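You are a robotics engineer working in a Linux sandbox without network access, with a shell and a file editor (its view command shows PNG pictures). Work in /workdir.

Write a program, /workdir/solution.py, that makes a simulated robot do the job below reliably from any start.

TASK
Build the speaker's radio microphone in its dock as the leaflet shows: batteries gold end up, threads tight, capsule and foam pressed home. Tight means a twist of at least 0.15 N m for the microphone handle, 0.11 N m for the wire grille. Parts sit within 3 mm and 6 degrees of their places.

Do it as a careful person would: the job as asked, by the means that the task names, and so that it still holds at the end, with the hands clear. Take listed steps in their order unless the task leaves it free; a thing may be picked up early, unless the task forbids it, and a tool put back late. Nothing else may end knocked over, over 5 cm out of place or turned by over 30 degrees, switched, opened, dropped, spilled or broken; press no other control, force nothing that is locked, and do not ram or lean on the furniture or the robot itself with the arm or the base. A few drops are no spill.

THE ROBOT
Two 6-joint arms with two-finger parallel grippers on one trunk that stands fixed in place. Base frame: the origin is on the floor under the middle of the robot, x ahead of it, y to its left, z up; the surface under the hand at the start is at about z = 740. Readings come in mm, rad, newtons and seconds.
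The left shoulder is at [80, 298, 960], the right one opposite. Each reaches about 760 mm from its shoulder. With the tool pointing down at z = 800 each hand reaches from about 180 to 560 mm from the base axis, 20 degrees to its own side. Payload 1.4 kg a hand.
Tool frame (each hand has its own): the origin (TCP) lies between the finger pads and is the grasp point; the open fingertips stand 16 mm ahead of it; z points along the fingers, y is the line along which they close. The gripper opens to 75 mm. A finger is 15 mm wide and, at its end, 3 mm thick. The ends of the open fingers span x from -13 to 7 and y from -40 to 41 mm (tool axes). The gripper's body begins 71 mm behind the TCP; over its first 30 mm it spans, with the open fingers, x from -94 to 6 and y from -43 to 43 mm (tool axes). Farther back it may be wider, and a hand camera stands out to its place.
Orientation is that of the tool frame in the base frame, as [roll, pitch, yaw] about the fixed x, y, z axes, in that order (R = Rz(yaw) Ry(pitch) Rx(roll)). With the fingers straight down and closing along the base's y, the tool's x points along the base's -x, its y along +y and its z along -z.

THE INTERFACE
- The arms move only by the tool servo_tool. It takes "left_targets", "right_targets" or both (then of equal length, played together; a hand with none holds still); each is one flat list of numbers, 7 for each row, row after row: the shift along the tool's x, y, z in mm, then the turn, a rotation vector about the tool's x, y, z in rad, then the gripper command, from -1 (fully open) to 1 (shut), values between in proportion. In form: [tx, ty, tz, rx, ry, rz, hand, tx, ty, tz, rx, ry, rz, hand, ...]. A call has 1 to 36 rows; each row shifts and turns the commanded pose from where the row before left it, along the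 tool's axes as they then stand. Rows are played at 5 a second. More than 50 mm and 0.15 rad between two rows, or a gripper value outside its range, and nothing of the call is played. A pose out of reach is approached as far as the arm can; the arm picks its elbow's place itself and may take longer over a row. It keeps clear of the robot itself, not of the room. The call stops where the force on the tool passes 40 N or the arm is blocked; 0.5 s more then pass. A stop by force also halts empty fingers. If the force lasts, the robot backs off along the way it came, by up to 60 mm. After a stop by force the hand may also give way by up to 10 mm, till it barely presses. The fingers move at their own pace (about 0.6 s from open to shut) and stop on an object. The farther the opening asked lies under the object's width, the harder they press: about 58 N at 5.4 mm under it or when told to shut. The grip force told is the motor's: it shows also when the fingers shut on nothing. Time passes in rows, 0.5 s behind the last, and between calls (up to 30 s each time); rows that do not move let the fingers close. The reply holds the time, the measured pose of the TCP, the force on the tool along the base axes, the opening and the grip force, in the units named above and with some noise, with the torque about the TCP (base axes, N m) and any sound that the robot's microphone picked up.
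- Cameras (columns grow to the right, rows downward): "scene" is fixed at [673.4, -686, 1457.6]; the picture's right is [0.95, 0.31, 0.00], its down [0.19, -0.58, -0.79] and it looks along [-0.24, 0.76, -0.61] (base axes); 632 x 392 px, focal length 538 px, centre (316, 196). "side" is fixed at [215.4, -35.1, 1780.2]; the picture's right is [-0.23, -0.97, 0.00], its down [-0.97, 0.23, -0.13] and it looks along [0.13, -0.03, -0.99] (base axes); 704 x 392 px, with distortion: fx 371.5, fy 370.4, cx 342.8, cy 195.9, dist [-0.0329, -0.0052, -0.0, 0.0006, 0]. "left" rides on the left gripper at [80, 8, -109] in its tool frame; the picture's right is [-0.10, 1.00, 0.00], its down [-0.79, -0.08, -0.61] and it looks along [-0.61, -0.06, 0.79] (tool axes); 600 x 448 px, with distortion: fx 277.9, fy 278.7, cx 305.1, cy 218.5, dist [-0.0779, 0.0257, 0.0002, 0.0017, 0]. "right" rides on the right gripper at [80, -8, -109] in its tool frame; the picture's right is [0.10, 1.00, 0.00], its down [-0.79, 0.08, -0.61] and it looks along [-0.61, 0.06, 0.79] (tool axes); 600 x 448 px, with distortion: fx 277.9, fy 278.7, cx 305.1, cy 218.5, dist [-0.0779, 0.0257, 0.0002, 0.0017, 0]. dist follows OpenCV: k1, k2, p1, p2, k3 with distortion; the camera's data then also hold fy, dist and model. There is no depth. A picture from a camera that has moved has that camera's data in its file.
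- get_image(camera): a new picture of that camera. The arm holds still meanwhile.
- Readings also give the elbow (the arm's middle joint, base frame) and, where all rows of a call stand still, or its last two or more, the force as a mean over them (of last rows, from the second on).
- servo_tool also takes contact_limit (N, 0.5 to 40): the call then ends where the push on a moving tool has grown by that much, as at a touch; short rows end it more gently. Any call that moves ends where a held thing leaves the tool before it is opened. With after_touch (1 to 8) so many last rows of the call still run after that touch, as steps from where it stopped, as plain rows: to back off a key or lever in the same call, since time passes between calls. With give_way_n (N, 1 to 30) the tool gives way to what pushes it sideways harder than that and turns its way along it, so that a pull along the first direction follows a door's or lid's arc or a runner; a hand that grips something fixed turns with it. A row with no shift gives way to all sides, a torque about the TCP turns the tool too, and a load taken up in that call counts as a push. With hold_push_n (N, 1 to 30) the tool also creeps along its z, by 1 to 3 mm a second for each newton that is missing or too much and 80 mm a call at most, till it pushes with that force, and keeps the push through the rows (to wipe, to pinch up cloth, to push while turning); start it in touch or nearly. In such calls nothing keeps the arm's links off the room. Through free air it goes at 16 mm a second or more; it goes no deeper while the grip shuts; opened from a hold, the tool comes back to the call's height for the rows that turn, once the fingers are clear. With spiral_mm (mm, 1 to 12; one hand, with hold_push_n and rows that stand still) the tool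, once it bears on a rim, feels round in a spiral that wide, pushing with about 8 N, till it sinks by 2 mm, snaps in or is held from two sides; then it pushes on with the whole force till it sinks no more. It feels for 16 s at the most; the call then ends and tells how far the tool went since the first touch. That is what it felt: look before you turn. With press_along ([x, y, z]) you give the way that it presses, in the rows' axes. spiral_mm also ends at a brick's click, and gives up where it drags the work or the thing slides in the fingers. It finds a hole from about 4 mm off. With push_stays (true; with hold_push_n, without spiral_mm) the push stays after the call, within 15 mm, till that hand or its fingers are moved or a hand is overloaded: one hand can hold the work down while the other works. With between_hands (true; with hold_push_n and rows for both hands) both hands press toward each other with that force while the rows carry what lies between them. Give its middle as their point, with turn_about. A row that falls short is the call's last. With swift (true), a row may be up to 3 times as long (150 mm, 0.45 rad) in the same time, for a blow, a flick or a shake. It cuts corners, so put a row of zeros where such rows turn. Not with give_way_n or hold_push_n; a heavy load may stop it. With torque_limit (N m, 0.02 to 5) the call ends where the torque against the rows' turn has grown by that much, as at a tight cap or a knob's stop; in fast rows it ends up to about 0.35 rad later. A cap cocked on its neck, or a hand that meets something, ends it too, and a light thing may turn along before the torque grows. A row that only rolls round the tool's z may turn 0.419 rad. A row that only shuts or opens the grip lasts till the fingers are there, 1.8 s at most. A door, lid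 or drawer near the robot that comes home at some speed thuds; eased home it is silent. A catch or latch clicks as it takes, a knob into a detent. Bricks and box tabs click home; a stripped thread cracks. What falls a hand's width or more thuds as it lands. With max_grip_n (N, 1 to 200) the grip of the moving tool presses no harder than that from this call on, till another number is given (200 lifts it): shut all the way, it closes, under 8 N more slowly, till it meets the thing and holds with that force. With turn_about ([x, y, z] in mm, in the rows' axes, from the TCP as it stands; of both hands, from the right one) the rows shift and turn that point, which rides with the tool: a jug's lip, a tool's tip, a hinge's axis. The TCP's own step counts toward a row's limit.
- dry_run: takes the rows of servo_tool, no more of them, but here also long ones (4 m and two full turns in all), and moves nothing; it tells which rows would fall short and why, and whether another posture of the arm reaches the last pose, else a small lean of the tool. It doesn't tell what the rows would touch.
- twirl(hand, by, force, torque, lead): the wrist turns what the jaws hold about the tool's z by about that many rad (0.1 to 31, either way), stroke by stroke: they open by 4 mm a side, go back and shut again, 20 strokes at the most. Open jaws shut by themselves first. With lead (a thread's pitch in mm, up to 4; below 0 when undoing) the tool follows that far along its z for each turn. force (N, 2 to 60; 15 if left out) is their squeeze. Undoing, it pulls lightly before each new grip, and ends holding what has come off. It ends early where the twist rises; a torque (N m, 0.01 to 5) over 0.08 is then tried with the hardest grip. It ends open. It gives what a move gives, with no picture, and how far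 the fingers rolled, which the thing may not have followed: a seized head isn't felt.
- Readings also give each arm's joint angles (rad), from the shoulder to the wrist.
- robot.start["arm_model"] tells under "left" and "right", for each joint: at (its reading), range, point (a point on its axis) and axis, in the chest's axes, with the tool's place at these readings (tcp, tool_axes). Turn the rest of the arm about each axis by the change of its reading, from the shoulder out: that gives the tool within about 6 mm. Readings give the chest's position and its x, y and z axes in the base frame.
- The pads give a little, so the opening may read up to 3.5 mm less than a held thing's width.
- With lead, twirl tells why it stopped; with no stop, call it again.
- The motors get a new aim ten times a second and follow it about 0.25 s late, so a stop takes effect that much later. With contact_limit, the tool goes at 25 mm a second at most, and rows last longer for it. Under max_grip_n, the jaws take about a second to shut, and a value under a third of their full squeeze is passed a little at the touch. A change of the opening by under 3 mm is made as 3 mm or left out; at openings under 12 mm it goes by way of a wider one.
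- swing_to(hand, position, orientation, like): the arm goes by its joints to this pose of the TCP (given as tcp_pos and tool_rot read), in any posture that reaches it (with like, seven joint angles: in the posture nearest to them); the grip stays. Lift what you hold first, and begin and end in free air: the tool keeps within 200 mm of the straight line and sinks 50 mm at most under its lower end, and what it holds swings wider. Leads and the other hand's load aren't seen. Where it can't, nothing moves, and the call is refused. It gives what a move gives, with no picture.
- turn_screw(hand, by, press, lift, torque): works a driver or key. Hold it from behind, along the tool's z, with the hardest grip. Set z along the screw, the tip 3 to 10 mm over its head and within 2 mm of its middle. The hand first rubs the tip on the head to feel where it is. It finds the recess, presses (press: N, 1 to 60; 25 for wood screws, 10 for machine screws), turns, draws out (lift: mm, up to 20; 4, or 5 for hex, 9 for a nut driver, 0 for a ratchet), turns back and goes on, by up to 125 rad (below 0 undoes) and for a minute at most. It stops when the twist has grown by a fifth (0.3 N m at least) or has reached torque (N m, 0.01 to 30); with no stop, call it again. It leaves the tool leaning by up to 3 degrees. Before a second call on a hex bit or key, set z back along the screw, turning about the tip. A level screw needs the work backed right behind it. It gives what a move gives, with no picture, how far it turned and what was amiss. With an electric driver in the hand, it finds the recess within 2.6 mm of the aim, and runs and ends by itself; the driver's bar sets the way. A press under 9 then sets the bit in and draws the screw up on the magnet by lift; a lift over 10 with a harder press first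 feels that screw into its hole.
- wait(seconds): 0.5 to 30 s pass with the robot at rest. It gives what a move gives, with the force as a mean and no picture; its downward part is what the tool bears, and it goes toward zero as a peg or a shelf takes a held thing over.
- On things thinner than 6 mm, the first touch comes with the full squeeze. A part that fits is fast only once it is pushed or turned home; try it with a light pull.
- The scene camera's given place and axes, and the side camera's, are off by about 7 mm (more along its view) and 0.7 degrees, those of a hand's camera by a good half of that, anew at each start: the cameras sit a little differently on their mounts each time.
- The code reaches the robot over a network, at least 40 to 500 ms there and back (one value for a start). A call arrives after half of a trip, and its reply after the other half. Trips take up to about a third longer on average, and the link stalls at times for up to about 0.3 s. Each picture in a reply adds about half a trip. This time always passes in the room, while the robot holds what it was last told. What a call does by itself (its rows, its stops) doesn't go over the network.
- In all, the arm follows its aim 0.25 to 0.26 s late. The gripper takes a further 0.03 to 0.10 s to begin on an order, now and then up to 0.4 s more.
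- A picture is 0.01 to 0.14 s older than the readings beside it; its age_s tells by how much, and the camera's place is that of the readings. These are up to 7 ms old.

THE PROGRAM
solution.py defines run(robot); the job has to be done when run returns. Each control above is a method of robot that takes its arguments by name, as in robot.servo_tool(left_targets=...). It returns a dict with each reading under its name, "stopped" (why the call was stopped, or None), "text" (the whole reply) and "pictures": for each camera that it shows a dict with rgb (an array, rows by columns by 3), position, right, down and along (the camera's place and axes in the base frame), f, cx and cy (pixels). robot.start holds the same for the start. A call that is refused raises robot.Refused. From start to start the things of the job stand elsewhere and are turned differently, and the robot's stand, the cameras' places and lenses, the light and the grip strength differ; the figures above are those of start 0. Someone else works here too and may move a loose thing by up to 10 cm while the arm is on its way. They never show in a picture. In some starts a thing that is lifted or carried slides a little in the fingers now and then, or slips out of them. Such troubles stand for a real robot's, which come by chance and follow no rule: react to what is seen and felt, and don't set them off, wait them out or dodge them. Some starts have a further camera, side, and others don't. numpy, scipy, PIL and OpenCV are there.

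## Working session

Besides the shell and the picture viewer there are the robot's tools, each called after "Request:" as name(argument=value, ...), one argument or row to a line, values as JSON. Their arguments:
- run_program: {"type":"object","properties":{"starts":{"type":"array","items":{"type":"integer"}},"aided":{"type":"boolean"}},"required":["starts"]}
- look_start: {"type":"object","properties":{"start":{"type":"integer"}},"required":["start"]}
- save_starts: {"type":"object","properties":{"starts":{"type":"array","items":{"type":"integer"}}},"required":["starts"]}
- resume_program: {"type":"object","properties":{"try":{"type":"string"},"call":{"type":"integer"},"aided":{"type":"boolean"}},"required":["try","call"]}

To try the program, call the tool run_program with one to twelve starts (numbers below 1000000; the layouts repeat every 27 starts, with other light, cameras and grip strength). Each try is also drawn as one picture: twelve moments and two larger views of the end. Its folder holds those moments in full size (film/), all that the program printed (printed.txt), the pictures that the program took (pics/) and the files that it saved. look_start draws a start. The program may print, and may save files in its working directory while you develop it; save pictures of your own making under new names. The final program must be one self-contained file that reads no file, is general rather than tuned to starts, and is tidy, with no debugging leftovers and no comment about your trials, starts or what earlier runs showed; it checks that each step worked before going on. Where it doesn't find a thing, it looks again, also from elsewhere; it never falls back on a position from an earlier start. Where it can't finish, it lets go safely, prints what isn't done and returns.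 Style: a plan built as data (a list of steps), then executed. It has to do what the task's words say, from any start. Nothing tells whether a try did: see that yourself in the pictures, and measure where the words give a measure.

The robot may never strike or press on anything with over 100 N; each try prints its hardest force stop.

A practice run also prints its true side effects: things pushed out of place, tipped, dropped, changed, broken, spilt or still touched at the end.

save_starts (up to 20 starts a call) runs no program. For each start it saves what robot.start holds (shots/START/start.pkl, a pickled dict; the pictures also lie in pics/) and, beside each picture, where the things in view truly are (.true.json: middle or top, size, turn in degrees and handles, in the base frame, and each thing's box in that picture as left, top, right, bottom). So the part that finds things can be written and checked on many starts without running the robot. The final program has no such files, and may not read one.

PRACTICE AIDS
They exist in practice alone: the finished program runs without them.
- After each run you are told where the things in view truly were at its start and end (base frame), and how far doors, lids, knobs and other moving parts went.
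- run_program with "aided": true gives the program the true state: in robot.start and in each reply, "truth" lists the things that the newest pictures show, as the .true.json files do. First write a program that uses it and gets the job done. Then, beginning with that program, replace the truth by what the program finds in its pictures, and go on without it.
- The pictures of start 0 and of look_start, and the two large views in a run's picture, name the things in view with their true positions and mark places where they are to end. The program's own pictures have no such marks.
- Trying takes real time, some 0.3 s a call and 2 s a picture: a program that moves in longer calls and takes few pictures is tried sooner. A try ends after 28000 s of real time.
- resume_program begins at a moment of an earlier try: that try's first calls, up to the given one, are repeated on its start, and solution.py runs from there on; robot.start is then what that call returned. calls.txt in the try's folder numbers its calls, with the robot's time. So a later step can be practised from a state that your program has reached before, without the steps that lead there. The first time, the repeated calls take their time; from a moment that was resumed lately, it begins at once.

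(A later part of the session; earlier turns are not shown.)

```bash
cd /workdir && cat src/f_arm.py src/g_cell.py
```

```text
# ---------------------------------------------------------------- an arm and its hand

MOUNTS = {'left': frame([80.2, 8., -109.4], rot([-.4963, -.5472, 1.6014])),
          'right': frame([80.2, -7.9, -108.4], rot([-.5334, -.4836, 1.4152]))}
FULL_OPENING = 75.
WEIGHTS = {'dock': 3.2, 'handle': 1.}
DEAD_BAND = np.array([3, 13, 4, 2, 3.5, 4.5]) * 1e-3
STIFFNESS = np.array([80, 80, 80, 10, 10, 10])
OFFSET_DOUBT = np.array([12, 15, 15, 60, 25, 45]) * 1e-3
SAG, SAG_DOUBT = np.array([0, 1, 1, 8, 8, 0]) * 1e-3, np.array([0, 2, 3, 6, 6, 6]) * 1e-3
SLOP = np.array([1.8, 1, 1, 1.5, 1.5, 2]) * 1e-3
LEANS = frame(R=rot([size * axis for size in (0, .015, .03, .06, .1, .15, .22, .3)
                     for axis in (*turn(Z, np.arange(8) * np.pi / 4)[:, :3, 0], Z, -Z)]))


class Setback(Exception):
    """An attempt failed in a way that another attempt may mend."""


def hand_balls(opening):
    """Spheres that fill the hand, in tool axes: x, y, z, radius."""
    balls = [(x, y, -86, 16) for x in (-79, -56, -32, -9) for y in (-28, 0, 28)]
    balls += [(-44, 0, -120, 31), (-44, 0, -160, 34), (86, 0, -117, 24)] + [(x, 0, -120, 8) for x in (5, 25, 45)]
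    for z, back, inner, r in ((13.7, -5.7, 0, 1.5), (7, -12, .2, 2.1), (-1, -19, .4, 2.7), (-11, -28, .7, 3.5),
                              (-22, -39, 1.5, 5), (-35, -51, 2.5, 7), (-50, -70, 3.6, 10), (-63, -94, 3.6, 13)):
        for x in np.linspace(back + r, 6.7 - r, 2 if z > 10 else 3 if z > -5 else 4):
            balls += [(x, side * (opening / 2 + inner + r), z, r) for side in (-1, 1)]
    return np.array(balls, float)


class Arm:
    """Joint angles `q` here are the links' true angles; `reading` is what the motors tell."""

    def __init__(self, name, start, belief):
        self.name, self.belief, self.side = name, belief, 1 if name == 'left' else -1
        self.chain = Chain(start['arm_model'][name], start['chest position'])
        self.base = Thing(belief, 'base')
        self.base.put(None, frame(self.chain.foot), [12, 10, 6, .008, .012, .002])
        self.slot = belief.enrol(self, 18)
        belief.cov[self.slot, self.slot] = np.diag(np.r_[OFFSET_DOUBT, SAG_DOUBT, SLOP] ** 2)
        self.errors, self.usual_weight = np.r_[np.zeros(6), SAG, np.zeros(6)], self.chain.weight(self.chain.at)
        self.camera = Thing(belief, 'camera')
        self.camera.put(self, MOUNTS[name], [2.5, 2.5, 4.5, .005, .005, .005])
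        self.fingers = {side: Thing(belief, 'finger', shape, frame(), self) for side, shape in FINGERS.items()}
        self.palm = Thing(belief, 'palm', PALM, frame(), self)
        self.reading, self.camera_offsets, self.woods = self.chain.at, [], []
        self.load, self.grip, self.opening = None, None, FULL_OPENING
        self.read(start)
        self.has_crept(start['pictures'][name])
        self.aim, self.lag, self.droop, self.adrift = self.reading, np.zeros(6), np.zeros(6), False

    def read(self, reply):
        name = self.name
        self.width, self.force = reply[name + '_gripper_width'], np.array(reply[name + '_force'])
        self.twist = reply[name + '_ft_torque'][2]
        self.told = frame(reply[name + '_tcp_pos'], Rotation.from_euler('xyz', reply[name + '_tool_rot']).as_matrix())
        for side, thing in self.fingers.items():
            thing.pose = frame([0, side * self.width / 2, 0])
        joints, finer = np.array(reply[name + '_joint angles'])[JOINTS], self.chain.ik(self.told)
        self.moved_to(finer if np.abs(finer - joints).max() < .01 else joints)

    def holds(self):
        """Tells whether the fingers stand about as far apart as what they were shut on is wide."""
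        return -self.grip.give < self.width - self.grip.width < 5

    def miss(self, goal):
        """How far the hand is off a goal, mm; with a load it is the foot of that which counts, and less so its height."""
        if self.load:
            return norm(unstep(inv(goal @ self.load.pose) @ self.load.world()) * [1, 1, .4, 45, 45, 25])
        return norm(unstep(inv(goal) @ self.pose) * [1, 1, 1, 60, 60, 40])

    def has_crept(self, data):
        """Tells from the camera's place whether the arm has crept since the last reading."""
        axes = rot(rotvec(np.transpose([data['right'], data['down'], data['along']])))
        told = frame(data['position'], axes) @ inv(MOUNTS[self.name])
        self.camera_offsets.append((told - self.told)[:3, 3])
        told = frame(-np.median(self.camera_offsets, 0)) @ told
        return norm(unstep(inv(self.told) @ told) * [1, 1, 1, 150, 150, 150]) > 1.3

    def moved_to(self, reading):
        """The slop in the joints is drawn anew, the more so the farther they went."""
        keep, slop = np.ones(len(self.belief.cov)), np.arange(self.slot.stop - 6, self.slot.stop)
        moved = np.abs(reading - self.reading).max()
        keep[slop] = np.exp(-moved / .4 - min(moved / .05, .15))
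        self.errors = self.errors * keep[self.slot]
        self.belief.cov *= np.outer(keep, keep)
        self.belief.cov[slop, slop] += (1 - keep[slop] ** 2) * SLOP ** 2
        self.reading, self.weight = reading, self.chain.weight(reading) - self.usual_weight
        self.correct(np.zeros(len(keep)))

    def error(self, weight):
        return self.errors[:6] + self.errors[6:12] * weight + self.errors[12:]

    def correct(self, change):
        self.errors = self.errors + change[self.slot]
        self.q = self.reading + self.error(self.weight)
        self.stand = self.base.pose @ frame(-self.chain.foot)
        self.pose, self.twists = self.fk(self.q), adjoint(self.stand) @ self.chain.twists(self.q)

    def world(self):
        return self.pose

    def jacobian(self):
        J = self.base.jacobian()
        J[:, self.slot] = np.c_[self.twists, self.twists * self.weight, self.twists]
        return J

    def fk(self, q):
        return self.stand @ self.chain.fk(q)

    def ik(self, T):
        return self.chain.ik(inv(self.stand) @ T)

    def room(self, q):
        return self.chain.room(q - self.errors[:6])

    def reach(self, T):
        """The joint angles for a tool pose, which is leant a little if it lies just out of reach."""
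        q = self.ik(frame(T[:3, 3]) @ LEANS @ frame(R=T[:3, :3]))
        fine = self.room(q) > .005
        if not fine.any():
            raise Setback(f'the {self.name} hand does not reach')
        return q[fine.argmax()]

    def balls(self, q, opening):
        """Centres of the spheres that fill the hand and the links, and their radii."""
        chain, hand = self.chain, hand_balls(opening)
        L, P = [self.stand @ T for T in chain.links(q)], chain.points
        limbs = [(3, chain.wrist + 62 * chain.axes[4], 42), (3, P[3], 52)]
        limbs += [(2, P[2] + t * (P[3] - P[2]), 42) for t in (0, .25, .5, .75)]
        limbs += [(1, P[1] + t * (P[2] - P[1]), 42) for t in (-.15, .1, .35, .6)]
        centres = np.concatenate([apply(L[5] @ chain.tool, hand[:, :3]),
                                  np.stack([apply(L[k], c) for k, c, _ in limbs], -2)], -2)
        return centres, np.r_[hand[:, 3], [r for _, _, r in limbs]]

    def load_points(self):
        return apply(self.load.pose, self.load.shape.skin) if self.load else None

    def strain(self, q, push):
        """How far the aims must lie off the joints to bear the load and to push with that force, N."""
        tool = self.chain.fk(q)
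        pose, middle = (tool @ self.load.pose, self.load.shape.middle) if self.load else (tool, np.zeros(3))
        lift = WEIGHTS.get(self.load and self.load.name, 0) * Z
        wrench = np.r_[lift + push, np.cross(apply(pose, middle), lift) + np.cross(pose[:3, 3], push)]
        return self.chain.twists(q).T @ wrench / 1000 / STIFFNESS

    def aims(self, path, pace=1., push=0.):
        """The motors' aims, row by row, along a path of joint angles, with friction and droop allowed for.

        `push` is a force downward, or a force vector for each point of the path. The straighter the elbow, the
        longer the arm creeps on, so the last aim is held for that long.
        """
        out, at, lag = [], self.reading, self.lag
        pushes = np.broadcast_to(push if np.ndim(push) else -push * Z, (len(path), 3))
        for q, push in zip(path, pushes):
            goal = q - self.error(self.chain.weight(q) - self.usual_weight)
            lag = np.where(np.abs(goal - at) > .0025, DEAD_BAND * np.sign(goal - at), lag)
            first, last = out[-1] if out else self.aim, goal + lag + self.droop + self.strain(goal, push)
            T = self.chain.fk(np.linspace(first, last, 9))
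            shift = norm(np.diff(T[:, :3, 3], axis=0)).max() * 8
            angle = norm(rotvec((inv(T[:-1]) @ T[1:])[:, :3, :3])).max() * 8
            out += list(np.linspace(first, last, int(max(shift / 40, angle / .135) / pace) + 2)[1:])
            at = goal
        creep = int(min(1.2 / (at[2] - STRAIGHT) ** 2 - .8, 12))
        return np.array(out + out[-1:] * creep), lag

    def rows(self, poses):
        grip = float(np.clip(1 - 2 * self.opening / FULL_OPENING, -1, 1))
        return [[*map(float, unstep(inv(a) @ b)), grip] for a, b in zip(poses, poses[1:])]
# ---------------------------------------------------------------- the robot at its table

PARTS = ['dock', 'barrel', 'battery', 'battery', 'handle', 'six-sided ring', 'channel ring', 'capsule', 'grille', 'foam']
FIXTURES = ['cell holder', 'capsule holder']
SHELF = block(250, 920, 790, 865, 45)


class Cell:
    """Moves the arms clear of what is known, and keeps the belief up to date from pictures."""

    def __init__(self, robot):
        self.robot, self.belief = robot, Belief()
        self.arms = [Arm(name, robot.start, self.belief) for name in ('left', 'right')]
        self.things = [Thing(self.belief, name, SHAPES[name]) for name in PARTS + FIXTURES]
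        self.dock, self.parts = self.things[0], self.things[:len(PARTS)]
        self.low, self.high = np.array([150., -450.]), np.array([480., 450.])
        self.reply, self.heard, self.active = robot.start, '', self.arms[0]

    def other(self, arm):
        return self.arms[arm is self.arms[0]]

    def known(self):
        return [t for t in self.things if t.known]

    def stack(self):
        return [t for t in self.known() if t.name == 'dock' or t.stacked]

    def call(self, control, **arguments):
        try:
            self.reply = getattr(self.robot, control)(**arguments)
        except self.robot.Refused as refusal:
            raise Setback(f'a call was refused: {refusal}') from None
        self.heard += str(self.reply.get('heard', ''))
        for arm in self.arms:
            arm.read(self.reply)
        return self.reply

    def play(self, arm, rows, **options):
        """Plays rows; tells why they stopped, or None."""
        self.active = arm
        for i in range(0, len(rows), 36):
            flat = [number for row in rows[i:i + 36] for number in row]
            stopped = self.call('servo_tool', **{arm.name + '_targets': flat}, **options)['stopped']
            if stopped:
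                arm.aim, arm.adrift = arm.reading, True
                return stopped
        return None

    def anchor(self, arm):
        """A stop leaves the commanded pose in doubt; a swing to where the arm stands sets it anew."""
        arm.aim, arm.droop, arm.adrift = arm.reading, np.zeros(6), False
        self.call('swing_to', hand=arm.name, position=arm.told[:3, 3].tolist(), like=np.insert(arm.aim, 2, 0).tolist(),
                  orientation=Rotation.from_matrix(arm.told[:3, :3]).as_euler('xyz').tolist())

    def follow(self, arm, path, pace=1., free=True, push=0., **options):
        """Moves along joint angles. In free air, what the arm misses its goal by is learnt as droop."""
        aims, lag = arm.aims(path, pace, push)
        stopped = self.play(arm, arm.rows(arm.chain.fk(np.vstack([arm.aim, aims]))), **options)
        arm.lag = lag
        if not stopped:
            arm.aim = aims[-1]
            miss = path[-1] - arm.q
            if free and np.abs(miss).max() > .2:
                arm.aim, arm.adrift = arm.reading, True
                raise Setback(f'the {arm.name} arm did not arrive')
            if free and arm.force[2] < 4:
                arm.droop = np.clip(arm.droop + np.where(np.abs(miss) > .012, .9, .4) * miss, -.06, .06)
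        elif 'torque' not in stopped:
            raise Setback(f'the {arm.name} arm was stopped: {stopped}')
        return stopped

    def slide(self, arm, goal, pace=1., **options):
        """Moves the tool along a straight line."""
        start = arm.world()
        swing = rotvec(goal[:3, :3] @ start[:3, :3].T)
        t = np.linspace(0, 1, int(max(norm((goal - start)[:3, 3]) / 20, norm(swing) / .2)) + 2)[1:, None]
        poses = frame(start[:3, 3] + t * (goal - start)[:3, 3], rot(t * swing) @ start[:3, :3])
        return self.follow(arm, [arm.reach(T) for T in poses], pace, **options)

    def settle(self, arm, goal, within=1.5, tries=3):
        for _ in range(tries):
            if arm.miss(goal) > within:
                self.follow(arm, [arm.reach(goal)])

    def open(self, arm, opening):
        arm.opening, arm.grip = min(opening, FULL_OPENING), None
        self.play(arm, arm.rows([frame()] * 2))

    def clasp(self, arm, grip):
        arm.opening, arm.grip = 0, grip
        self.play(arm, arm.rows([frame()] * 2), max_grip_n=grip.force)

    def clearance(self, arm, q, opening, ignore=(), load=None, alone=False):
        """The least gap, mm, between the arm in each posture and everything else; `load` is points in tool axes."""
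        P, r = arm.balls(q, opening)
        hand, own = slice(0, len(r) - 10), slice(len(r) - 4, len(r))
        gaps = [(norm(P[:, hand, None] - P[:, None, own]) - r[hand, None] - r[own]).min((1, 2))]
        if load is not None:
            P, r = np.concatenate([apply(arm.fk(q), load), P], 1), np.r_[np.zeros(len(load)), r]
        if not alone:
            other = self.other(arm)
            Q, s = other.balls(other.q, other.width)
            Q, s, big = Q[s > 9], s[s > 9], r > 9
            gaps.append((norm(P[:, big, None] - Q) - r[big, None] - s).min((1, 2)) - 25)
        x, y, height = P[..., 0], P[..., 1], P[..., 2] - TABLE
        field = [self.low, self.high] + [t.middle()[:2] + 8 * X[:2] for t in self.parts if t.known and not t.parent]
        (_, right), (back, left) = np.min(field, 0), np.max(field, 0)
        beside = np.maximum(right - y, y - left)
        field = np.min([(back + 15 + .7 * height - x) * .8, np.maximum(60 - beside, height - 90)], 0)
        gaps += [(field - r).min(1), (SHELF.gap(P) - r)[:, :-4].min(1)]
        gaps.append((height - r * np.where(r > 4, 1.4, 1))[:, r > 0].min(1) * 2 + 6)
        for thing in self.things:
            if thing.known and thing not in ignore and thing is not arm.load:
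                gaps.append((thing.shape.gap(apply(inv(thing.world()), P)) - r).min(1))
        return np.min(gaps, 0)

    def back_off(self, arm):
        """Lifts the hand straight up till it and its load are clear."""
        Q = arm.ik(raised(arm.world(), np.arange(0, 130, 10)))
        Q = Q[np.cumprod(arm.room(Q) > -.02) > 0]
        if len(Q) > 1:
            clear = self.clearance(arm, Q, arm.width, load=arm.load_points()) > 15
            self.follow(arm, Q[:max(clear.argmax() if clear.any() else len(Q), 2) + 1], .4, free=False)

    def route(self, arm, goal):
        """The shortest clear way by the joints to that posture, over up to two stops."""
        start, opening, load = arm.q, max(arm.width, arm.opening), arm.load_points()
        stops = []
        for q in (start, goal):
            T = arm.fk(q)
            inward = unit((arm.base.pose[:3, 3] - T[:3, 3]) * [1, 1, 0])
            stops += [arm.ik(frame(up * Z + back * inward) @ T)
                      for up, back in ((50, 0), (110, 0), (170, 0), (0, 70), (70, 70), (140, 140), (50, -60))]
            stops += [np.r_[q[0], *bends, np.pi / 2, q[5]] for bends in ((0, 1.7, 1.35), (.1, 1.25, 1.1), (.5, .85, .8))]
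        stops = [q for q in stops if arm.room(q) > .02]
        ways = [[]] + [[a] for a in stops] + [[a, b] for a in stops for b in stops if a is not b]
        ways = [np.array([start, *way, goal]) for way in ways]
        ends = self.clearance(arm, np.array([start, goal]), opening, load=load)
        best, best_slack = None, -np.inf
        for way in sorted(ways, key=lambda w: norm(np.diff(w, axis=0) * [1, 1, 1, .6, .6, .3]).sum()):
            Q = np.vstack([np.linspace(a, b, int(np.abs((b - a) * [1, 1, 1, .6, .6, .4]).max() / .04) + 2)
                           for a, b in zip(way, way[1:])])
            P = arm.fk(Q)[:, :3, 3]
            need = np.min([0 * P[:, 0] + 30, *(ends[i] - 3 + .2 * norm(P - P[i]) for i in (0, -1))], 0)
            slack = (self.clearance(arm, Q, opening, load=load) - need).min()
            if load is not None:
                L = apply(arm.fk(Q), load)
                overhang = self.low[0] - 15 - L[..., 0].mean(1).min()
                slack = min(slack, (L[..., 2].min(1) - TABLE - need + 10).min(), -min(overhang / 10, 10))
            if slack > best_slack:
                best, best_slack = way[1:], slack
            if slack >= 0:
                break
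        if best_slack < -12:
            raise Setback(f'the {arm.name} arm has no clear way')
        return best

    def travel(self, arm, goal):
        if arm.adrift:
            self.anchor(arm)
        self.follow(arm, self.route(arm, goal), .45 if arm.load else 1)

    def park(self, arm):
        goal = arm.ik(frame(arm.base.pose[:3, 3] * [1, 1, 0] + 1010 * Z) @ turn(Z, .9 * arm.side) @ frame(240 * X) @ DOWN)
        if np.abs(goal - arm.q).max() > .2:
            self.travel(arm, goal)

    def bodies(self):
        return self.things + [body for arm in self.arms for body in (arm.palm, *arm.fingers.values())]

    def look(self, arm):
        """Takes a picture and fuses all that is recognised in it."""
        for _ in range(4):
            data = self.robot.get_image(camera=arm.name)['pictures'][arm.name]
            if not arm.has_crept(data):
                break
            self.call('wait', seconds=.5)
        view = View(Picture(data, arm.woods), arm.camera, self.bodies())
        if not arm.load:
            for thing in arm.fingers.values():
                fit = view.fit(thing)
                if fit and fit.score > .6:
                    view.adopt(thing, fit)
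        view.align(self.things)
        for thing in sorted(self.known(), key=lambda t: -t.shape.size / norm(apply(view.placed(t), t.shape.middle))):
            view.track(thing)
        return view
```

```bash
cd /workdir && cat src/h_finding.py
```

```text
# ---------------------------------------------------------------- finding things

SURVEY = [(290, 330, 980, 0, 0), (420, 340, 980, 15, 25), (440, 190, 960, -40, 28),
          (400, 30, 950, -15, 25), (280, 30, 960, -55, 0), (270, 170, 970, 15, -3)]
SLOPES = {'dock': [0], 'barrel': [0, 90, 180], 'battery': [0, 90, 180], 'handle': [90, 0, 180], 'six-sided ring': [0],
          'channel ring': [0], 'capsule': [90, 180, 0], 'grille': [0, 79, 100, 119, 140, 159, 180],
          'foam': [0, 90, 120, 150, 180], 'cell holder': [0], 'capsule holder': [0]}
REVERSIBLE = ['barrel', 'battery', 'handle', 'capsule']
DEPTH = 220
Sighting = namedtuple('Sighting', 'score name view pixel attitude level')


def resting(shape, place, attitude=np.eye(4)):
    """The pose on the table with that attitude and the shape's middle over `place`."""
    lowest = apply(attitude, shape.points - shape.middle)[:, 2].min()
    return frame([*place[:2], TABLE - lowest]) @ attitude @ frame(-shape.middle)


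def attitudes(name, perched):
    """The ways in which a thing may rest on the table or on something else, each as a list of its turns."""
    shape = SHAPES[name]
    for slope in np.radians(range(0, 181 if shape.height > 10 else 91, 18) if perched else SLOPES[name]):
        if np.sin(slope) < .01:
            yield turn(Z, np.radians(np.arange(0, 360 / shape.folds, 12) if shape.folds else [0])) @ turn(Y, slope)
        else:
            rolls = turn(Z, np.arange(4) * np.pi / 2 / shape.folds if shape.folds else [0])
            yield (SPINS[:, None] @ turn(Y, slope) @ rolls).reshape(-1, 4, 4)


class Finder(Cell):
    """Finds things as patches of their colour that nothing known explains, and vets each find in other pictures."""

    def missing(self):
        return [t for t in self.things if t.pose is None]

    def recall(self, view):
        view.camera.parent.moved_to(view.reading)

    def return_to_now(self):
        for arm in self.arms:
            arm.read(self.reply)

    def under(self, view, pixel, shape, attitude, level=None):
        """The pose whose middle shows at that pixel, resting on the table or with the middle at that level."""
        C = view.camera.world()
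        ray = C[:3, :3] @ view.picture.ray(pixel)
        lowest = apply(resting(shape, (0, 0), attitude), shape.middle)[2]
        lift = max(level - lowest, 0) if level else 0
        return raised(resting(shape, C[:3, 3] + ray * (lowest + lift - C[2, 3]) / min(ray[2], -.05), attitude), lift)

    def explained(self, view, bodies):
        """The pixels that those bodies cover."""
        mask = np.zeros(view.picture.classes.shape, np.uint8)
        for body in bodies:
            for solid in body.shape.solids if body.known else ():
                P = apply(view.placed(body), solid.points)
                P = P[P[:, 2] > .5 * norm(P[:, :2])]
                if len(P) > 2:
                    cv2.fillConvexPoly(mask, cv2.convexHull(np.round(view.picture.pixel(P)).astype(np.int32)), 1)
        return cv2.dilate(mask, np.ones((5, 5), np.uint8)) > 0

    def patches(self, view, name, free):
        """The middles of the patches that have about the colour and size of that thing."""
        shape, pic, C = SHAPES[name], view.picture, view.camera.world()
        mask = (np.isin(pic.classes, shape.colours[shape.colours != OTHER]) & free).astype(np.uint8)
        mask = cv2.morphologyEx(mask, cv2.MORPH_CLOSE, np.ones((3, 3), np.uint8))
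        if shape.radius > 20:
            mask = cv2.morphologyEx(mask, cv2.MORPH_OPEN, np.ones((3, 3), np.uint8))
        for u, v, w, h, area in cv2.connectedComponentsWithStats(mask)[2][1:]:
            if area >= 20:
                pixel = np.array([u + (w - 1) / 2, v + (h - 1) / 2])
                middle = apply(self.under(view, pixel, shape, frame()), shape.middle)
                corners = unit(pic.ray(pixel + np.array([[-w, 0], [w, 0], [0, -h], [0, h]]) / 2))
                span = norm(corners[::2] - corners[1::2]).max() * norm(middle - C[:3, 3])
                if 120 < middle[0] < 820 and abs(middle[1]) < 620 and .7 < span / shape.size < 2.6:
                    yield pixel

    def sight(self, view, name, pixel, level=None):
        """The pose of that thing which fits best round a pixel."""
        shape, to_camera, found = SHAPES[name], inv(view.camera.world()), []
        sigma = [3, 3, 10, .15, .15, .15] if level else [3, 3, 5, .05, .05, .15]
        for rank, turns in enumerate(attitudes(name, level)):
            W = self.under(view, pixel, shape, turns[0], level)
            blockers, middle, tries = view.blockers(shape, to_camera @ W), apply(W, shape.middle), []
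            reach = int(min(3 + .35 * shape.size * view.picture.focal[0] / apply(to_camera, middle)[2], 25))
            for attitude in turns:
                line = view.outline(shape, to_camera @ frame(middle) @ attitude @ frame(-shape.middle), blockers, 4)
                if line and line.share > .5:
                    tries.append((*view.search(line.pixels, line.normals, (reach / 3.5) ** 2 * np.eye(2)), attitude))
            for shift, _, attitude in sorted(tries, key=lambda t: -t[1])[:3]:
                W = self.under(view, pixel + shift, shape, attitude, level)
                A = adjoint(inv(W) @ frame(apply(W, shape.middle)))
                fit = view.fit_shape(shape, to_camera @ W, blockers, A * np.square(sigma) @ A.T)
                if fit and fit.count > 20:
                    W = W @ step(fit.step)
                    found.append(Sighting(fit.score * fit.share ** .5 * (.93 if rank and not level else 1), name, view,
                                          view.picture.pixel(apply(to_camera @ W, shape.middle)),
                                          frame(R=W[:3, :3]) if level else attitude, level))
        return max(found, key=lambda s: s.score, default=None)

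    def vet(self, thing, sighting, views, bar=.5):
        """Takes a sighting into the belief, whichever way round fits better, if most pictures bear it out."""
        before, view = self.belief.snapshot(), sighting.view
        best, best_score = before, .55 if sighting.level else 0
        for attitude in (sighting.attitude, sighting.attitude @ DOWN)[:1 + (thing.name in REVERSIBLE)]:
            self.belief.restore(before)
            self.recall(view)
            thing.lay(self.under(view, sighting.pixel, thing.shape, attitude, sighting.level), 60, .2)
            if sighting.level:
                thing.loosen(thing.spread([0, 0, 8, .15, .15, 0], frame(thing.middle())))
            view.pin(thing, sighting.pixel, 2)
            scores = []
            for other in sorted(views, key=lambda v: (v.camera is not view.camera, norm(v.reading - view.reading))):
                self.recall(other)
                other.track(thing)
                if other.shows(thing):
                    scores.append(other.seen[thing].score)
            if np.sum(np.array(scores) > bar) >= max(2, .55 * len(scores)) and np.mean(scores) > best_score:
                best, best_score = self.belief.snapshot(), np.mean(scores)
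        self.belief.restore(best)

    def hunt(self, views, names):
        """Looks on the table for the missing things of those names."""
        sightings = []
        for view in views:
            self.recall(view)
            free = ~self.explained(view, view.bodies)
            for name in dict.fromkeys(t.name for t in self.missing() if t.name in names):
                sightings += [self.sight(view, name, pixel) for pixel in self.patches(view, name, free)]
        vetted = []
        for s in sorted((s for s in sightings if s and s.score > .4), key=lambda s: -s.score):
            thing = next((t for t in self.missing() if t.name == s.name), None)
            if thing and vetted.count(thing) < 6:
                self.recall(s.view)
                middles = [apply(s.view.placed(t), t.shape.middle) for t in self.known()]
                if all(norm(np.cross(m, unit(s.view.picture.ray(s.pixel)))) > 12 for m in middles):
                    vetted.append(thing)
                    self.vet(thing, s, views)
        self.return_to_now()

    def crossings(self, views, thing):
        """The likeliest places, on the table or on a thing, where lines of sight to patches of a part's colour meet."""
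        lines, places, colours = [], [], set(thing.shape.colours) - {OTHER}
        for view in views:
            self.recall(view)
            alike = [body for body in view.bodies if colours & set(body.shape.colours)]
            C, pixels = view.camera.world(), self.patches(view, thing.name, ~self.explained(view, alike))
            lines += [(C[:3, 3], unit(C[:3, :3] @ view.picture.ray(pixel))) for pixel in pixels]
        for eye, ray in lines:
            P = eye + np.outer((TABLE + np.arange(4, 220, 3) - eye[2]) / min(ray[2], -.05), ray)
            support = sum(np.exp(-(2 * norm(np.cross(P - e, r)) / thing.shape.size) ** 2) for e, r in lines)
            gaps = [P[:, 2] - TABLE - 15] + [t.shape.gap(apply(inv(t.world()), P)) for t in self.known()]
            support *= np.min(gaps, 0) < thing.shape.size + 5
            support *= ((P[:, :2] > self.low - 70) & (P[:, :2] < self.high + 70)).all(1)
            places.append((support.max(), P[support.argmax()]))
        self.return_to_now()
        best = []
        for support, place in sorted(places, key=lambda p: -p[0]):
            if support > 1.3 and all(norm(place - other) > 15 for other in best):
                best.append(place)
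        return best[:4]

    def sight_jointly(self, views, name, place, perched):
        """The pose of that thing near a place which fits best in the nearest pictures taken together."""
        shape, steps, lookouts, found = SHAPES[name], np.arange(-18, 18.1, 1.5), [], []
        shifts = np.stack(np.meshgrid(steps, steps, steps if perched else [0]), -1).reshape(-1, 3)
        for view in views:
            self.recall(view)
            C, pic = inv(view.camera.world()), view.picture
            middle, blockers = apply(C, place), view.blockers(shape, C @ frame(place - shape.middle))
            if middle[2] > 50 and pic.inside(pic.pixel(middle), 15) and not view.hidden(middle[None], blockers)[0]:
                offsets = np.round(pic.pixel(apply(C, place + shifts)) - pic.pixel(middle)).astype(int).clip(-40, 40)
                lookouts.append((norm(middle), view, C, blockers, offsets))
        lookouts = sorted(lookouts, key=lambda lookout: lookout[0])[:5]
        for attitude in np.concatenate(list(attitudes(name, perched))) if len(lookouts) > 1 else ():
            W = frame(place) @ attitude @ frame(-shape.middle) if perched else resting(shape, place, attitude)
            total = np.zeros(len(shifts))
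            for _, view, C, blockers, offsets in lookouts:
                if line := view.outline(shape, C @ W, blockers, 4):
                    reach = np.abs(offsets).max()
                    fits = cv2.dilate(view.picture.match(line.pixels, line.normals, reach), np.ones((3, 3)))
                    total += fits[offsets[:, 1] + reach, offsets[:, 0] + reach] * line.share ** .5
            _, view, C, _, _ = lookouts[0]
            middle = apply(W, shape.middle) + shifts[total.argmax()]
            found.append(Sighting(total.max() / len(lookouts) * (.9 if perched else 1), name, view,
                                  view.picture.pixel(apply(C, middle)), attitude, middle[2] if perched else None))
        return max(found, key=lambda s: s.score, default=None)

    def sight_fallen(self, views, thing, place):
        """The best sightings of a part near a place, on the table and on top of something."""
        high = place[2] > TABLE + thing.shape.size + 15
        sightings = [self.sight_jointly(views, thing.name, place, perched) for perched in (True, False) if perched or not high]
        self.return_to_now()
        return sorted((s for s in sightings if s and s.score > .3), key=lambda s: -s.score)

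    def hunt_fallen(self, views, thing):
        """Looks for a part that may lie anyhow, or lean or lie on something, and takes close pictures to make sure."""
        leads = [(self.sight_fallen(views, thing, place), place) for place in self.crossings(views, thing)]
        for _, place in sorted((lead for lead in leads if lead[0]), key=lambda lead: -lead[0][0].score)[:2]:
            if thing.pose is None:
                close = self.inspect(place)
                for sighting in self.sight_fallen(views + close, thing, place):
                    print('   joint %.2f' % sighting.score, place, sighting.level, 'tilt %.0f' % np.degrees(np.arccos(sighting.attitude[2,2])))
                    if thing.pose is None:
                        self.vet(thing, sighting, close, .45)
                self.return_to_now()

    def sweep(self, shift=(0, 0, 0), yaw=0):
        """Pictures of the whole table from both hands."""
        views = []
        for arm in self.arms:
            self.park(self.other(arm))
            arm.opening = FULL_OPENING
            for x, y, z, heading, tilt in SURVEY:
                q = arm.ik(frame(np.add([x, y * arm.side, z], shift)) @ turn(Z, np.radians(heading + yaw) * arm.side)
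                           @ turn(Y, -np.radians(tilt)) @ DOWN)
                if arm.room(q) > .02 and self.clearance(arm, q[None], FULL_OPENING)[0] > 20:
                    self.travel(arm, q)
                    views.append(self.look(arm))
        return views

    def measure_field(self, views):
        """The field is where the things stand, widened to both sides as far as the table shows bare wood."""
        known = self.known()
        middles = np.array([t.middle()[:2] for t in known])
        self.low, self.high = middles.min(0), middles.max(0)
        self.high[0] = max(t.middle()[0] + t.shape.radius * (t.pose[2, 2] > .9) for t in known)
        xs, ys = np.arange(self.low[0], self.low[0] + DEPTH, 6), np.arange(-480, 480, 6)
        P = np.stack(np.meshgrid(xs, ys, [TABLE]), -1).reshape(-1, 3)
        bare = np.min([t.shape.gap(apply(inv(t.world()), P)) for t in known], 0) < 12
        for view in views:
            self.recall(view)
            Q = apply(inv(view.camera.world()), P)
            uv = view.picture.pixel(Q)
            bare |= (Q[:, 2] > .7 * norm(Q[:, :2])) & view.picture.inside(uv) & (view.picture.class_at(uv) == WOOD)
        ends = np.r_[-480, ys[bare.reshape(len(ys), -1).mean(1) < .9], 480]
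        self.low[1] = min(self.low[1], ends[ends < self.low[1]].max(initial=-480) + 12)
        self.high[1] = max(self.high[1], ends[ends > self.high[1]].min(initial=480) - 12)
        self.return_to_now()

    def seek(self, views, fallen):
        """One picture does not tell how a fallen grille lies, so after a mishap it is sought in several at once."""
        for _ in range(2):
            self.hunt(views, set(SHAPES) - ({'grille'} if fallen else set()))
        for thing in self.missing() if fallen else ():
            if thing.name in PARTS[1:]:
                self.hunt_fallen(views, thing)

    def survey(self, wanted, views=(), fallen=False):
        """Looks the table over, and again from other places as long as one of those things is missing."""
        found = list(views)
        for shift, yaw in (((0, 0, 0), 0), ((25, 40, -15), 30), ((25, -40, -15), -25)):
            if any(thing.pose is None for thing in wanted):
                found += self.sweep(shift, yaw)
                self.seek(found[-24:], fallen)
        return found

    def inspect(self, place):
        """Pictures of a place from as different sides as the nearer arm can take."""
        arm = min(self.arms, key=lambda arm: norm(place - arm.base.pose[:3, 3]))
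        self.park(self.other(arm))
        arm.opening = FULL_OPENING
        T = SPINS[::2, None, None] @ turn(Y, np.radians([0, -20, -40]))[:, None] @ DOWN @ SPINS[::6] @ frame(-140 * Z)
        Q = arm.ik(frame(place) @ T.reshape(-1, 4, 4))
        Q = Q[arm.room(Q) > .05]
        Q = Q[self.clearance(arm, Q, FULL_OPENING) > 25] if len(Q) else Q
        eyes = apply(arm.fk(Q), arm.camera.pose[:3, 3])
        novelty, views = 100 + norm((eyes - place)[:, :2]) / 2, []
        for _ in range(3 * (len(Q) > 0)):
            i = (novelty - 15 * norm(Q - arm.q)).argmax()
            novelty = np.minimum(novelty, norm(eyes - eyes[i]))
            self.travel(arm, Q[i])
            views.append(self.look(arm))
        return views

    def review(self, places):
        """Looks at those places, forgets the things that are not where they were, and seeks them.

        What sits on a forgotten thing is taken to have gone with it. A joined part counts as loose again only if it
        turns up well away from its seat or, while it is not yet fast, askew.
        """
        views, doubted = [view for place in places for view in self.inspect(place)], []
        for thing in self.known():
            scores = [v.seen[thing].score for v in views if v.shows(thing)]
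            if thing.known and scores and np.median(scores) < (.25 if thing.stacked and thing.done else .45):
                doubted.append((thing, thing.parent, thing.pose, thing.world()))
                thing.pose = None
        self.seek(views, fallen=True)
        self.survey(self.parts, views, fallen=True)
        for thing, parent, pose, before in doubted:
            if thing.pose is None:
                unmoved = parent or thing.name not in PARTS[1:]
            else:
                moved = norm(thing.middle() - apply(before, thing.shape.middle))
                askew = moved > 4 or abs(thing.world()[:3, 2] @ before[:3, 2]) < .985
                unmoved = parent and moved < 20 and (thing.done or thing.turned or thing.snapped or not askew)
            if unmoved:
                thing.put(parent, pose, [1, 1, 1, .02, .02, .1])
            elif parent or len(self.stack()) == 1:
                thing.done = False
        for thing in self.things:
            thing.done &= not thing.stacked or thing.parent.done
```

```bash
cd /workdir && cat src/i_planning.py
```

```text
# ---------------------------------------------------------------- choosing grasps

PITCHES = np.radians([0, 7, -7, *range(15, 136, 15), *range(-15, -136, -15)])
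PAD_SPOTS = [(0, 0), (0, 6), (0, 11), (2, 13), (-2, 13)]
HOP, SHOVE = 7., 35.
# A part may be laid down at these slopes, at these costs. The grille tends to roll away, unless its BALL lies in the
# CRADLE that the bore of the capsule holder makes.
LYING = {90: 1, 79: 14, 119: 12}
BALL, CRADLE = 28.6 * Z, 38.3 * Z
TIP = frame([-.5, 0, -15.2])
Hold = namedtuple('Hold', 'pose cost slant')
Grip = namedtuple('Grip', 'width give force holds leeway', defaults=[2.2])
Goal = namedtuple('Goal', 'pose rise')
Grasps = namedtuple('Grasps', 'poses cost slant grip opening')
Choice = namedtuple('Choice', 'cost arm grasp grip opening direct')


def across(*heights):
    return [Hold(frame(h * Z) @ turn(Y, pitch) @ DOWN @ frame([-x, 0, -ahead]), ahead / 12 + .1 * i, abs(pitch))
            for i, h in enumerate(heights) for pitch in PITCHES for x, ahead in PAD_SPOTS]


def endwise(length):
    return [Hold(frame(length / 2 * Z) @ turn(X, side * np.pi / 2) @ frame([-x, 0, -ahead]), 4 + ahead / 12, np.pi)
            for side in (-1, 1) for x, ahead in PAD_SPOTS]


def by_wall(radius):
    """One fingertip in the bore, only half way down, so that the ring can start onto the neck."""
    return [Hold(frame([0, side * radius, 4.6 + 3 * abs(pitch)]) @ turn(Y, pitch) @ DOWN @ frame([1, 0, -15.2]), 0, abs(pitch))
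            for side in (-1, 1) for pitch in np.radians([0, -7, 7, -15])]


# A part is joined in its first grip, slanted by SLANTS at most if that can be helped; a second grip only shifts it.
GRIPS = {
    'dock': [Grip(62, 5, 58, across(24))],
    'barrel': [Grip(36, 5, 45, across(56, 42))],
    'battery': [Grip(13.4, 4, 25, across(42, 28)), Grip(50, 5, 15, endwise(50))],
    'handle': [Grip(38, 5, 58, across(66, 45))],
    'six-sided ring': [Grip(8, 6, 10, by_wall(18), 1.2), Grip(44, 16, 4, across(5))],
    'channel ring': [Grip(39.7, 5, 15, across(5))],
    'capsule': [Grip(22.4, 4, 45, across(20)), Grip(32, 5, 20, endwise(32))],
    'grille': [Grip(47.4, 6, 40, across(27))],
    'foam': [Grip(58.5, 20, 3, across(20))],
}
SLANTS = {'dock': .9, 'barrel': .7, 'battery': .7, 'handle': 1.6, 'six-sided ring': .3, 'channel ring': .6,
          'capsule': 1.6, 'grille': .6, 'foam': .8}


def grasps(name, grip, spare):
    """Tool poses on a part, by spin and kind, with the cost of each and each kind's slant to the part's axis."""
    shape, opening = SHAPES[name], min(grip.width + spare, FULL_OPENING)
    G, cost, slant = (np.array(column) for column in zip(*grip.holds))
    balls = hand_balls(opening + 7 * (shape.folds == 6))
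    clear = ((shape.gap(apply(G, balls[:, :3])) - balls[:, 3]).min(1) > 1) | (G[:, 1, 3] ** 2 > 100) & (shape.folds == 6)
    on_flats = (np.arange(24) % 4 == 2) | (shape.folds != 6)
    return Grasps(SPINS[:, None] @ G[clear], np.where(on_flats[:, None], cost[clear], np.inf), slant[clear], grip, opening)


def headroom(shape, W, T):
    """How far the hand must rise from T for its fingertips to clear a shape at W."""
    top = apply(W, shape.skin)[..., 2].max(-1)
    return np.maximum(top - apply(T, [[-6, 0, 15], [7, 0, 15]])[..., 2].min(-1) + 14, 40)


def sunk(T, opening):
    """How far the hand would reach into the table at each tool pose."""
    balls = hand_balls(opening)
    lowest = (T[..., 2, :3] @ balls[:, :3].T - balls[:, 3] * np.where(balls[:, 3] > 4, 1.5, 1)).min(-1)
    return TABLE + .4 - lowest - T[..., 2, 3]


class Planner(Finder):
    """Finds the hand and grasp that bring a part to its goal, by way of the table where no single grasp serves."""

    def strain(self, arm, T, rise, opening):
        """A cost for working at each tool pose and `rise` above it; endless where that cannot be done."""
        fine = (sunk(T, opening) <= 0) & (T[..., 2, 2] < .05)
        T, rise = T[fine], np.broadcast_to(rise, fine.shape)[fine]
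        cost = np.full(fine.shape, np.inf)
        if len(T):
            room = np.minimum(arm.room(arm.ik(T)), arm.room(arm.ik(raised(T, rise))))
            tight = 8 * np.maximum(.15 - room, 0) + 300 * np.maximum(.045 - room, 0)
            cost[fine] = np.where(room > .006, tight + 2 * (1 + T[:, 2, 2]), np.inf)
        return cost

    def crowding(self, arm, T, rise, opening, own=(), close=()):
        """A cost for the nearness of things on the way down to each tool pose; fingers may come near `close` ones."""
        gap = np.full(len(T), np.inf)
        for share in (0, .5, 1):
            q = np.nan_to_num(arm.ik(raised(T, share * np.asarray(rise))))
            gap = np.minimum(gap, self.clearance(arm, q, opening, [*own, *close], alone=True))
        balls = hand_balls(opening)
        for thing in close:
            if thing not in own:
                gaps = thing.shape.gap(apply(inv(thing.world()) @ raised(T, 3), balls[:, :3])) - balls[:, 3]
                gap = np.minimum(gap, (gaps + np.where(balls[:, 3] < 4, 3, -3)).min(1).clip(max=5) * 3 - 6)
        return np.where(gap > 0, np.maximum(14 - gap, 0) / 5 + 3 * np.maximum(4 - gap, 0), np.inf)

    def workable(self, arm, T, rise, opening, own=(), close=()):
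        cost = self.strain(arm, T, rise, opening)
        fine = np.isfinite(cost)
        if fine.any():
            cost[fine] += self.crowding(arm, T[fine], np.broadcast_to(rise, fine.shape)[fine], opening, own, close)
        return cost

    def free_spots(self, thing, margin):
        """Places on the table among the things, with the gap that a thing's middle would have there."""
        xs = np.arange(self.low[0] + margin / 6, min(self.high[0] - margin, self.low[0] + DEPTH), 12)
        ys = np.arange(self.low[1] + margin, self.high[1] - margin, 12)
        P = np.stack(np.meshgrid(xs, ys, [TABLE + 5]), -1).reshape(-1, 3)
        others = [t for t in self.known() if t is not thing and not t.parent]
        gaps = [norm((P - t.middle())[:, :2]) - t.shape.radius - 45 * (t.name == 'dock')
                if t.pose[2, 2] > .9 and t.name in PARTS else t.shape.gap(apply(inv(t.pose), P)) for t in others]
        return P, np.min(gaps, 0)

    def way_stations(self, thing):
        """Poses in which a part may be set down to be taken anew, upright or lying, each with a cost."""
        P, gap = self.free_spots(thing, 25)
        gap = gap - max(thing.shape.size, 30)
        reach = np.sort([norm((P - arm.base.pose[:3, 3])[:, :2]) for arm in self.arms], 0)
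        cost = np.maximum(45 - gap, 0) / 12 + np.maximum(reach[1] - 430, 0) / 120 + np.abs(reach[0] - 380) / 150
        cost += sum(3 * (norm((P - place)[:, :2]) < 50) for place in thing.stops) + np.where(gap < 8, np.inf, 0)
        stations, upright = [], thing.world()[2, 2] > .9
        for rank in range(8):
            i = cost.argmin()
            if np.isfinite(cost[i]):
                extra = max(45 - gap[i], 0) / 12
                stations.append((resting(thing.shape, P[i]), extra))
                stations += [(resting(thing.shape, P[i], spin @ turn(Y, np.radians(slope))), extra + risk + 9 * upright)
                             for spin in SPINS[::3] for slope, risk in LYING.items()
                             if slope in SLOPES[thing.name] and rank < 3]
                cost[norm(P - P[i]) < 70] = np.inf
        holder = self.things[-1]
        if thing.name == 'grille' and not upright and holder.known:
            stations += [(holder.pose @ frame(CRADLE) @ spin @ turn(Y, slope) @ frame(-BALL), 1)
                         for spin in SPINS for slope in np.radians([70, 85, 100, 120])]
        return stations

    def strains(self, thing, pose, grasp):
        """By arm, spin and kind of grasp, the cost of holding the part at that pose."""
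        T = pose @ grasp.poses
        return np.array([self.strain(arm, T, headroom(thing.shape, pose, T), grasp.opening) for arm in self.arms])

    def finishes(self, thing, goal, grasp):
        """Likewise for its goal, where it may be turned about its axis as its seat allows."""
        slant, T = SLANTS[thing.name], goal.pose @ grasp.poses
        rise, fit = np.maximum(headroom(thing.shape, goal.pose, T), goal.rise), grasp.slant < 1.9
        cost = np.full((2, *rise.shape), np.inf)
        for a, arm in enumerate(self.arms):
            cost[a][:, fit] = self.workable(arm, T[:, fit], rise[:, fit], grasp.grip.width + 8, [thing], self.stack())
        cost += np.where(grasp.slant > slant, 11 + 3 * (grasp.slant - slant), 4 * (grasp.slant / slant) ** 2)
        return np.minimum(cost, np.roll(cost, 12, 1)) if thing.name == 'barrel' else cost.min(1, keepdims=True)

    def detours(self, thing, goal):
        """The way stations, each with the cost of going on from there to the goal."""
        stations, grasp = self.way_stations(thing), grasps(thing.name, GRIPS[thing.name][0], 16)
        onward = end = self.finishes(thing, goal, grasp).min(1, keepdims=True)
        there = [self.strains(thing, pose, grasp).min(1, keepdims=True) + extra for pose, extra in stations]
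        for _ in range(2):
            rest = [(cost + grasp.cost.min(0) + onward).min() + HOP for cost in there]
            onward = np.min([end] + [cost + r for cost, r in zip(there, rest)], 0)
        return [(pose, extra + r) for (pose, extra), r in zip(stations, rest) if np.isfinite(r)]

    def cheapest(self, thing, grasp, onward, best, direct):
        """Improves on a choice if one of these grasps, with that cost of going on, can."""
        W, near = thing.world(), self.stack() if thing.parent else ()
        for arm, total in zip(self.arms, self.strains(thing, W, grasp) + grasp.cost + onward):
            order = np.argsort(total, None)
            for first in range(0, len(order), 100):
                i = np.unravel_index(order[first:first + 100], total.shape)
                if total[i][0] < best.cost:
                    T = W @ grasp.poses[i]
                    cost = total[i] + self.crowding(arm, T, headroom(thing.shape, W, T), grasp.opening, [thing], near)
                    if cost.min() < best.cost:
                        best = Choice(cost.min(), arm, grasp.poses[i][cost.argmin()], grasp.grip, grasp.opening, direct)
        return best

    def choose(self, thing, goal=None):
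        """The best way to take a part for that goal or, with none, to set it aside; and where it may be set down."""
        kinds = [(grasps(thing.name, grip, spare), penalty) for grip in GRIPS[thing.name] for spare, penalty in ((20, 0), (9, 4))]
        best, stations = Choice(np.inf, None, None, None, None, False), []
        for grasp, penalty in kinds[:2] if goal else ():
            if best.cost > penalty + 2:
                best = self.cheapest(thing, grasp, self.finishes(thing, goal, grasp) + penalty, best, True)
        if best.cost > HOP + 2:
            stations = self.detours(thing, goal) if goal else self.way_stations(thing)
            for grasp, penalty in kinds if stations else ():
                if best.cost > HOP + penalty + 2:
                    onward = [self.strains(thing, pose, grasp).min(1, keepdims=True) + rest for pose, rest in stations]
                    best = self.cheapest(thing, grasp, np.min(onward, 0) + penalty, best, False)
        return best, stations

    def hindrance(self, thing, goal, cost):
        """A loose part without which this one could be taken at a much lower cost."""
        loose = [t for t in self.known() if t.name in PARTS[1:] and t is not thing and not t.parent]
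        for other in sorted(loose, key=lambda t: norm(t.middle() - thing.middle()))[:3]:
            pose, other.pose = other.pose, None
            freed = self.choose(thing, goal)[0].cost
            other.pose = pose
            if freed + HOP + 3 < cost and self.choose(other)[0].cost < 10:
                return other
        return None

    def leeway(self, thing, shift=np.zeros(3)):
        """The gap that a part would have to the other things if it were shifted."""
        P = apply(thing.world(), thing.shape.skin) + shift
        return min(t.shape.gap(apply(inv(t.world()), P)).min() for t in self.known() if t is not thing)

    def best_shove(self, thing):
        """The arm, its first pose and the stroke with which shut fingertips push a part into the open."""
        middle, top = thing.middle(), apply(thing.world(), thing.shape.skin)[:, 2].max()
        turns = (SPINS[::2, None] @ turn(Y, np.radians([0, -20, -40])) @ DOWN @ SPINS[::6, None, None] @ TIP).reshape(-1, 4, 4)
        best, best_cost = None, 40
        for way in SPINS[:, :3, 0]:
            end = (middle + SHOVE * way)[:2]
            if self.leeway(thing, 10 * way) > self.leeway(thing) - 2 and (end > self.low).all() and (end < self.high).all():
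                gain = min(self.leeway(thing, SHOVE * way), 25) - 8 * abs(way @ thing.world()[:3, 2])
                for extra, level in ((0, max(top - 7, middle[2])), (3, middle[2] - 2)):
                    line = np.r_[middle[:2], level] - np.outer(np.arange(80), way)
                    T = frame(line[(thing.shape.gap(apply(inv(thing.world()), line)) > 10).argmax()]) @ turns
                    for arm in self.arms:
                        cost = self.workable(arm, T, 45, 0) + extra - gain
                        if cost.min() < best_cost:
                            cost += self.workable(arm, frame((SHOVE + 5) * way) @ T, 45, 0, [thing])
                            if cost.min() < best_cost:
                                best, best_cost = (arm, T[cost.argmin()], (SHOVE + 5) * way), cost.min()
        return best

    def shadow(self, thing, P):
        """What it would cost to fetch a part with the microphone standing at each of those places."""
        grip = GRIPS[thing.name][-(thing.shape.folds == 6)]
        grasp, costs = grasps(thing.name, grip, 12), [np.full(len(P), 40)]
        T = thing.world() @ grasp.poses
        for arm in self.arms:
            hop = np.clip((norm((P - arm.base.pose[:3, 3])[:, :2]) - 420) / 100, 0, 1)
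            cost = self.strain(arm, T, 40, grasp.opening) + grasp.cost
            fine = np.flatnonzero(np.isfinite(cost))
            fine = fine[::len(fine) // 150 + 1]
            if len(fine):
                poses, askew = T.reshape(-1, 4, 4)[fine], grasp.slant[fine % T.shape[1]] > SLANTS[thing.name]
                cost = cost.ravel()[fine] + self.crowding(arm, poses, 40, grasp.opening, [thing, self.dock])
                centres, r = arm.balls(arm.ik(poses), grasp.opening)
                for C, c, regrasp in zip(centres[:, r > 6], cost, askew):
                    width = np.where(C[:, 2] - r[r > 6] < TABLE + 25, 56, 28) + r[r > 6] - 300 * (C[:, 2] > TABLE + 270)
                    gap = (norm(P[:, None, :2] - C[:, :2]) - width).min(1)
                    costs.append(c + np.where(gap > 4, np.maximum(30 - gap, 0) / 10, 30) + HOP * np.maximum(hop, regrasp))
        return np.min(costs, 0)

    def site(self, dock):
        """Where the dock should stand: in good reach from above, and out of the way to the other parts."""
        P, gap = self.free_spots(dock, 56)
        P, gap = np.vstack([P[gap > 64], dock.middle()]), np.r_[gap[gap > 64], 100]
        reach = np.min([norm((P - arm.base.pose[:3, 3])[:, :2]) for arm in self.arms], 0)
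        cost = np.maximum(reach - 330, 0) ** 2 / 400 + np.maximum(270 - reach, 0) / 5
        cost += np.maximum(90 - gap, 0) / 10 + np.maximum(290 - P[:, 0], 0) / 8
        cost[:-1] += HOP
        for thing in self.known():
            if thing.name in PARTS[1:]:
                cost += self.shadow(thing, P)
        return frame([*P[cost.argmin(), :2], TABLE])
```

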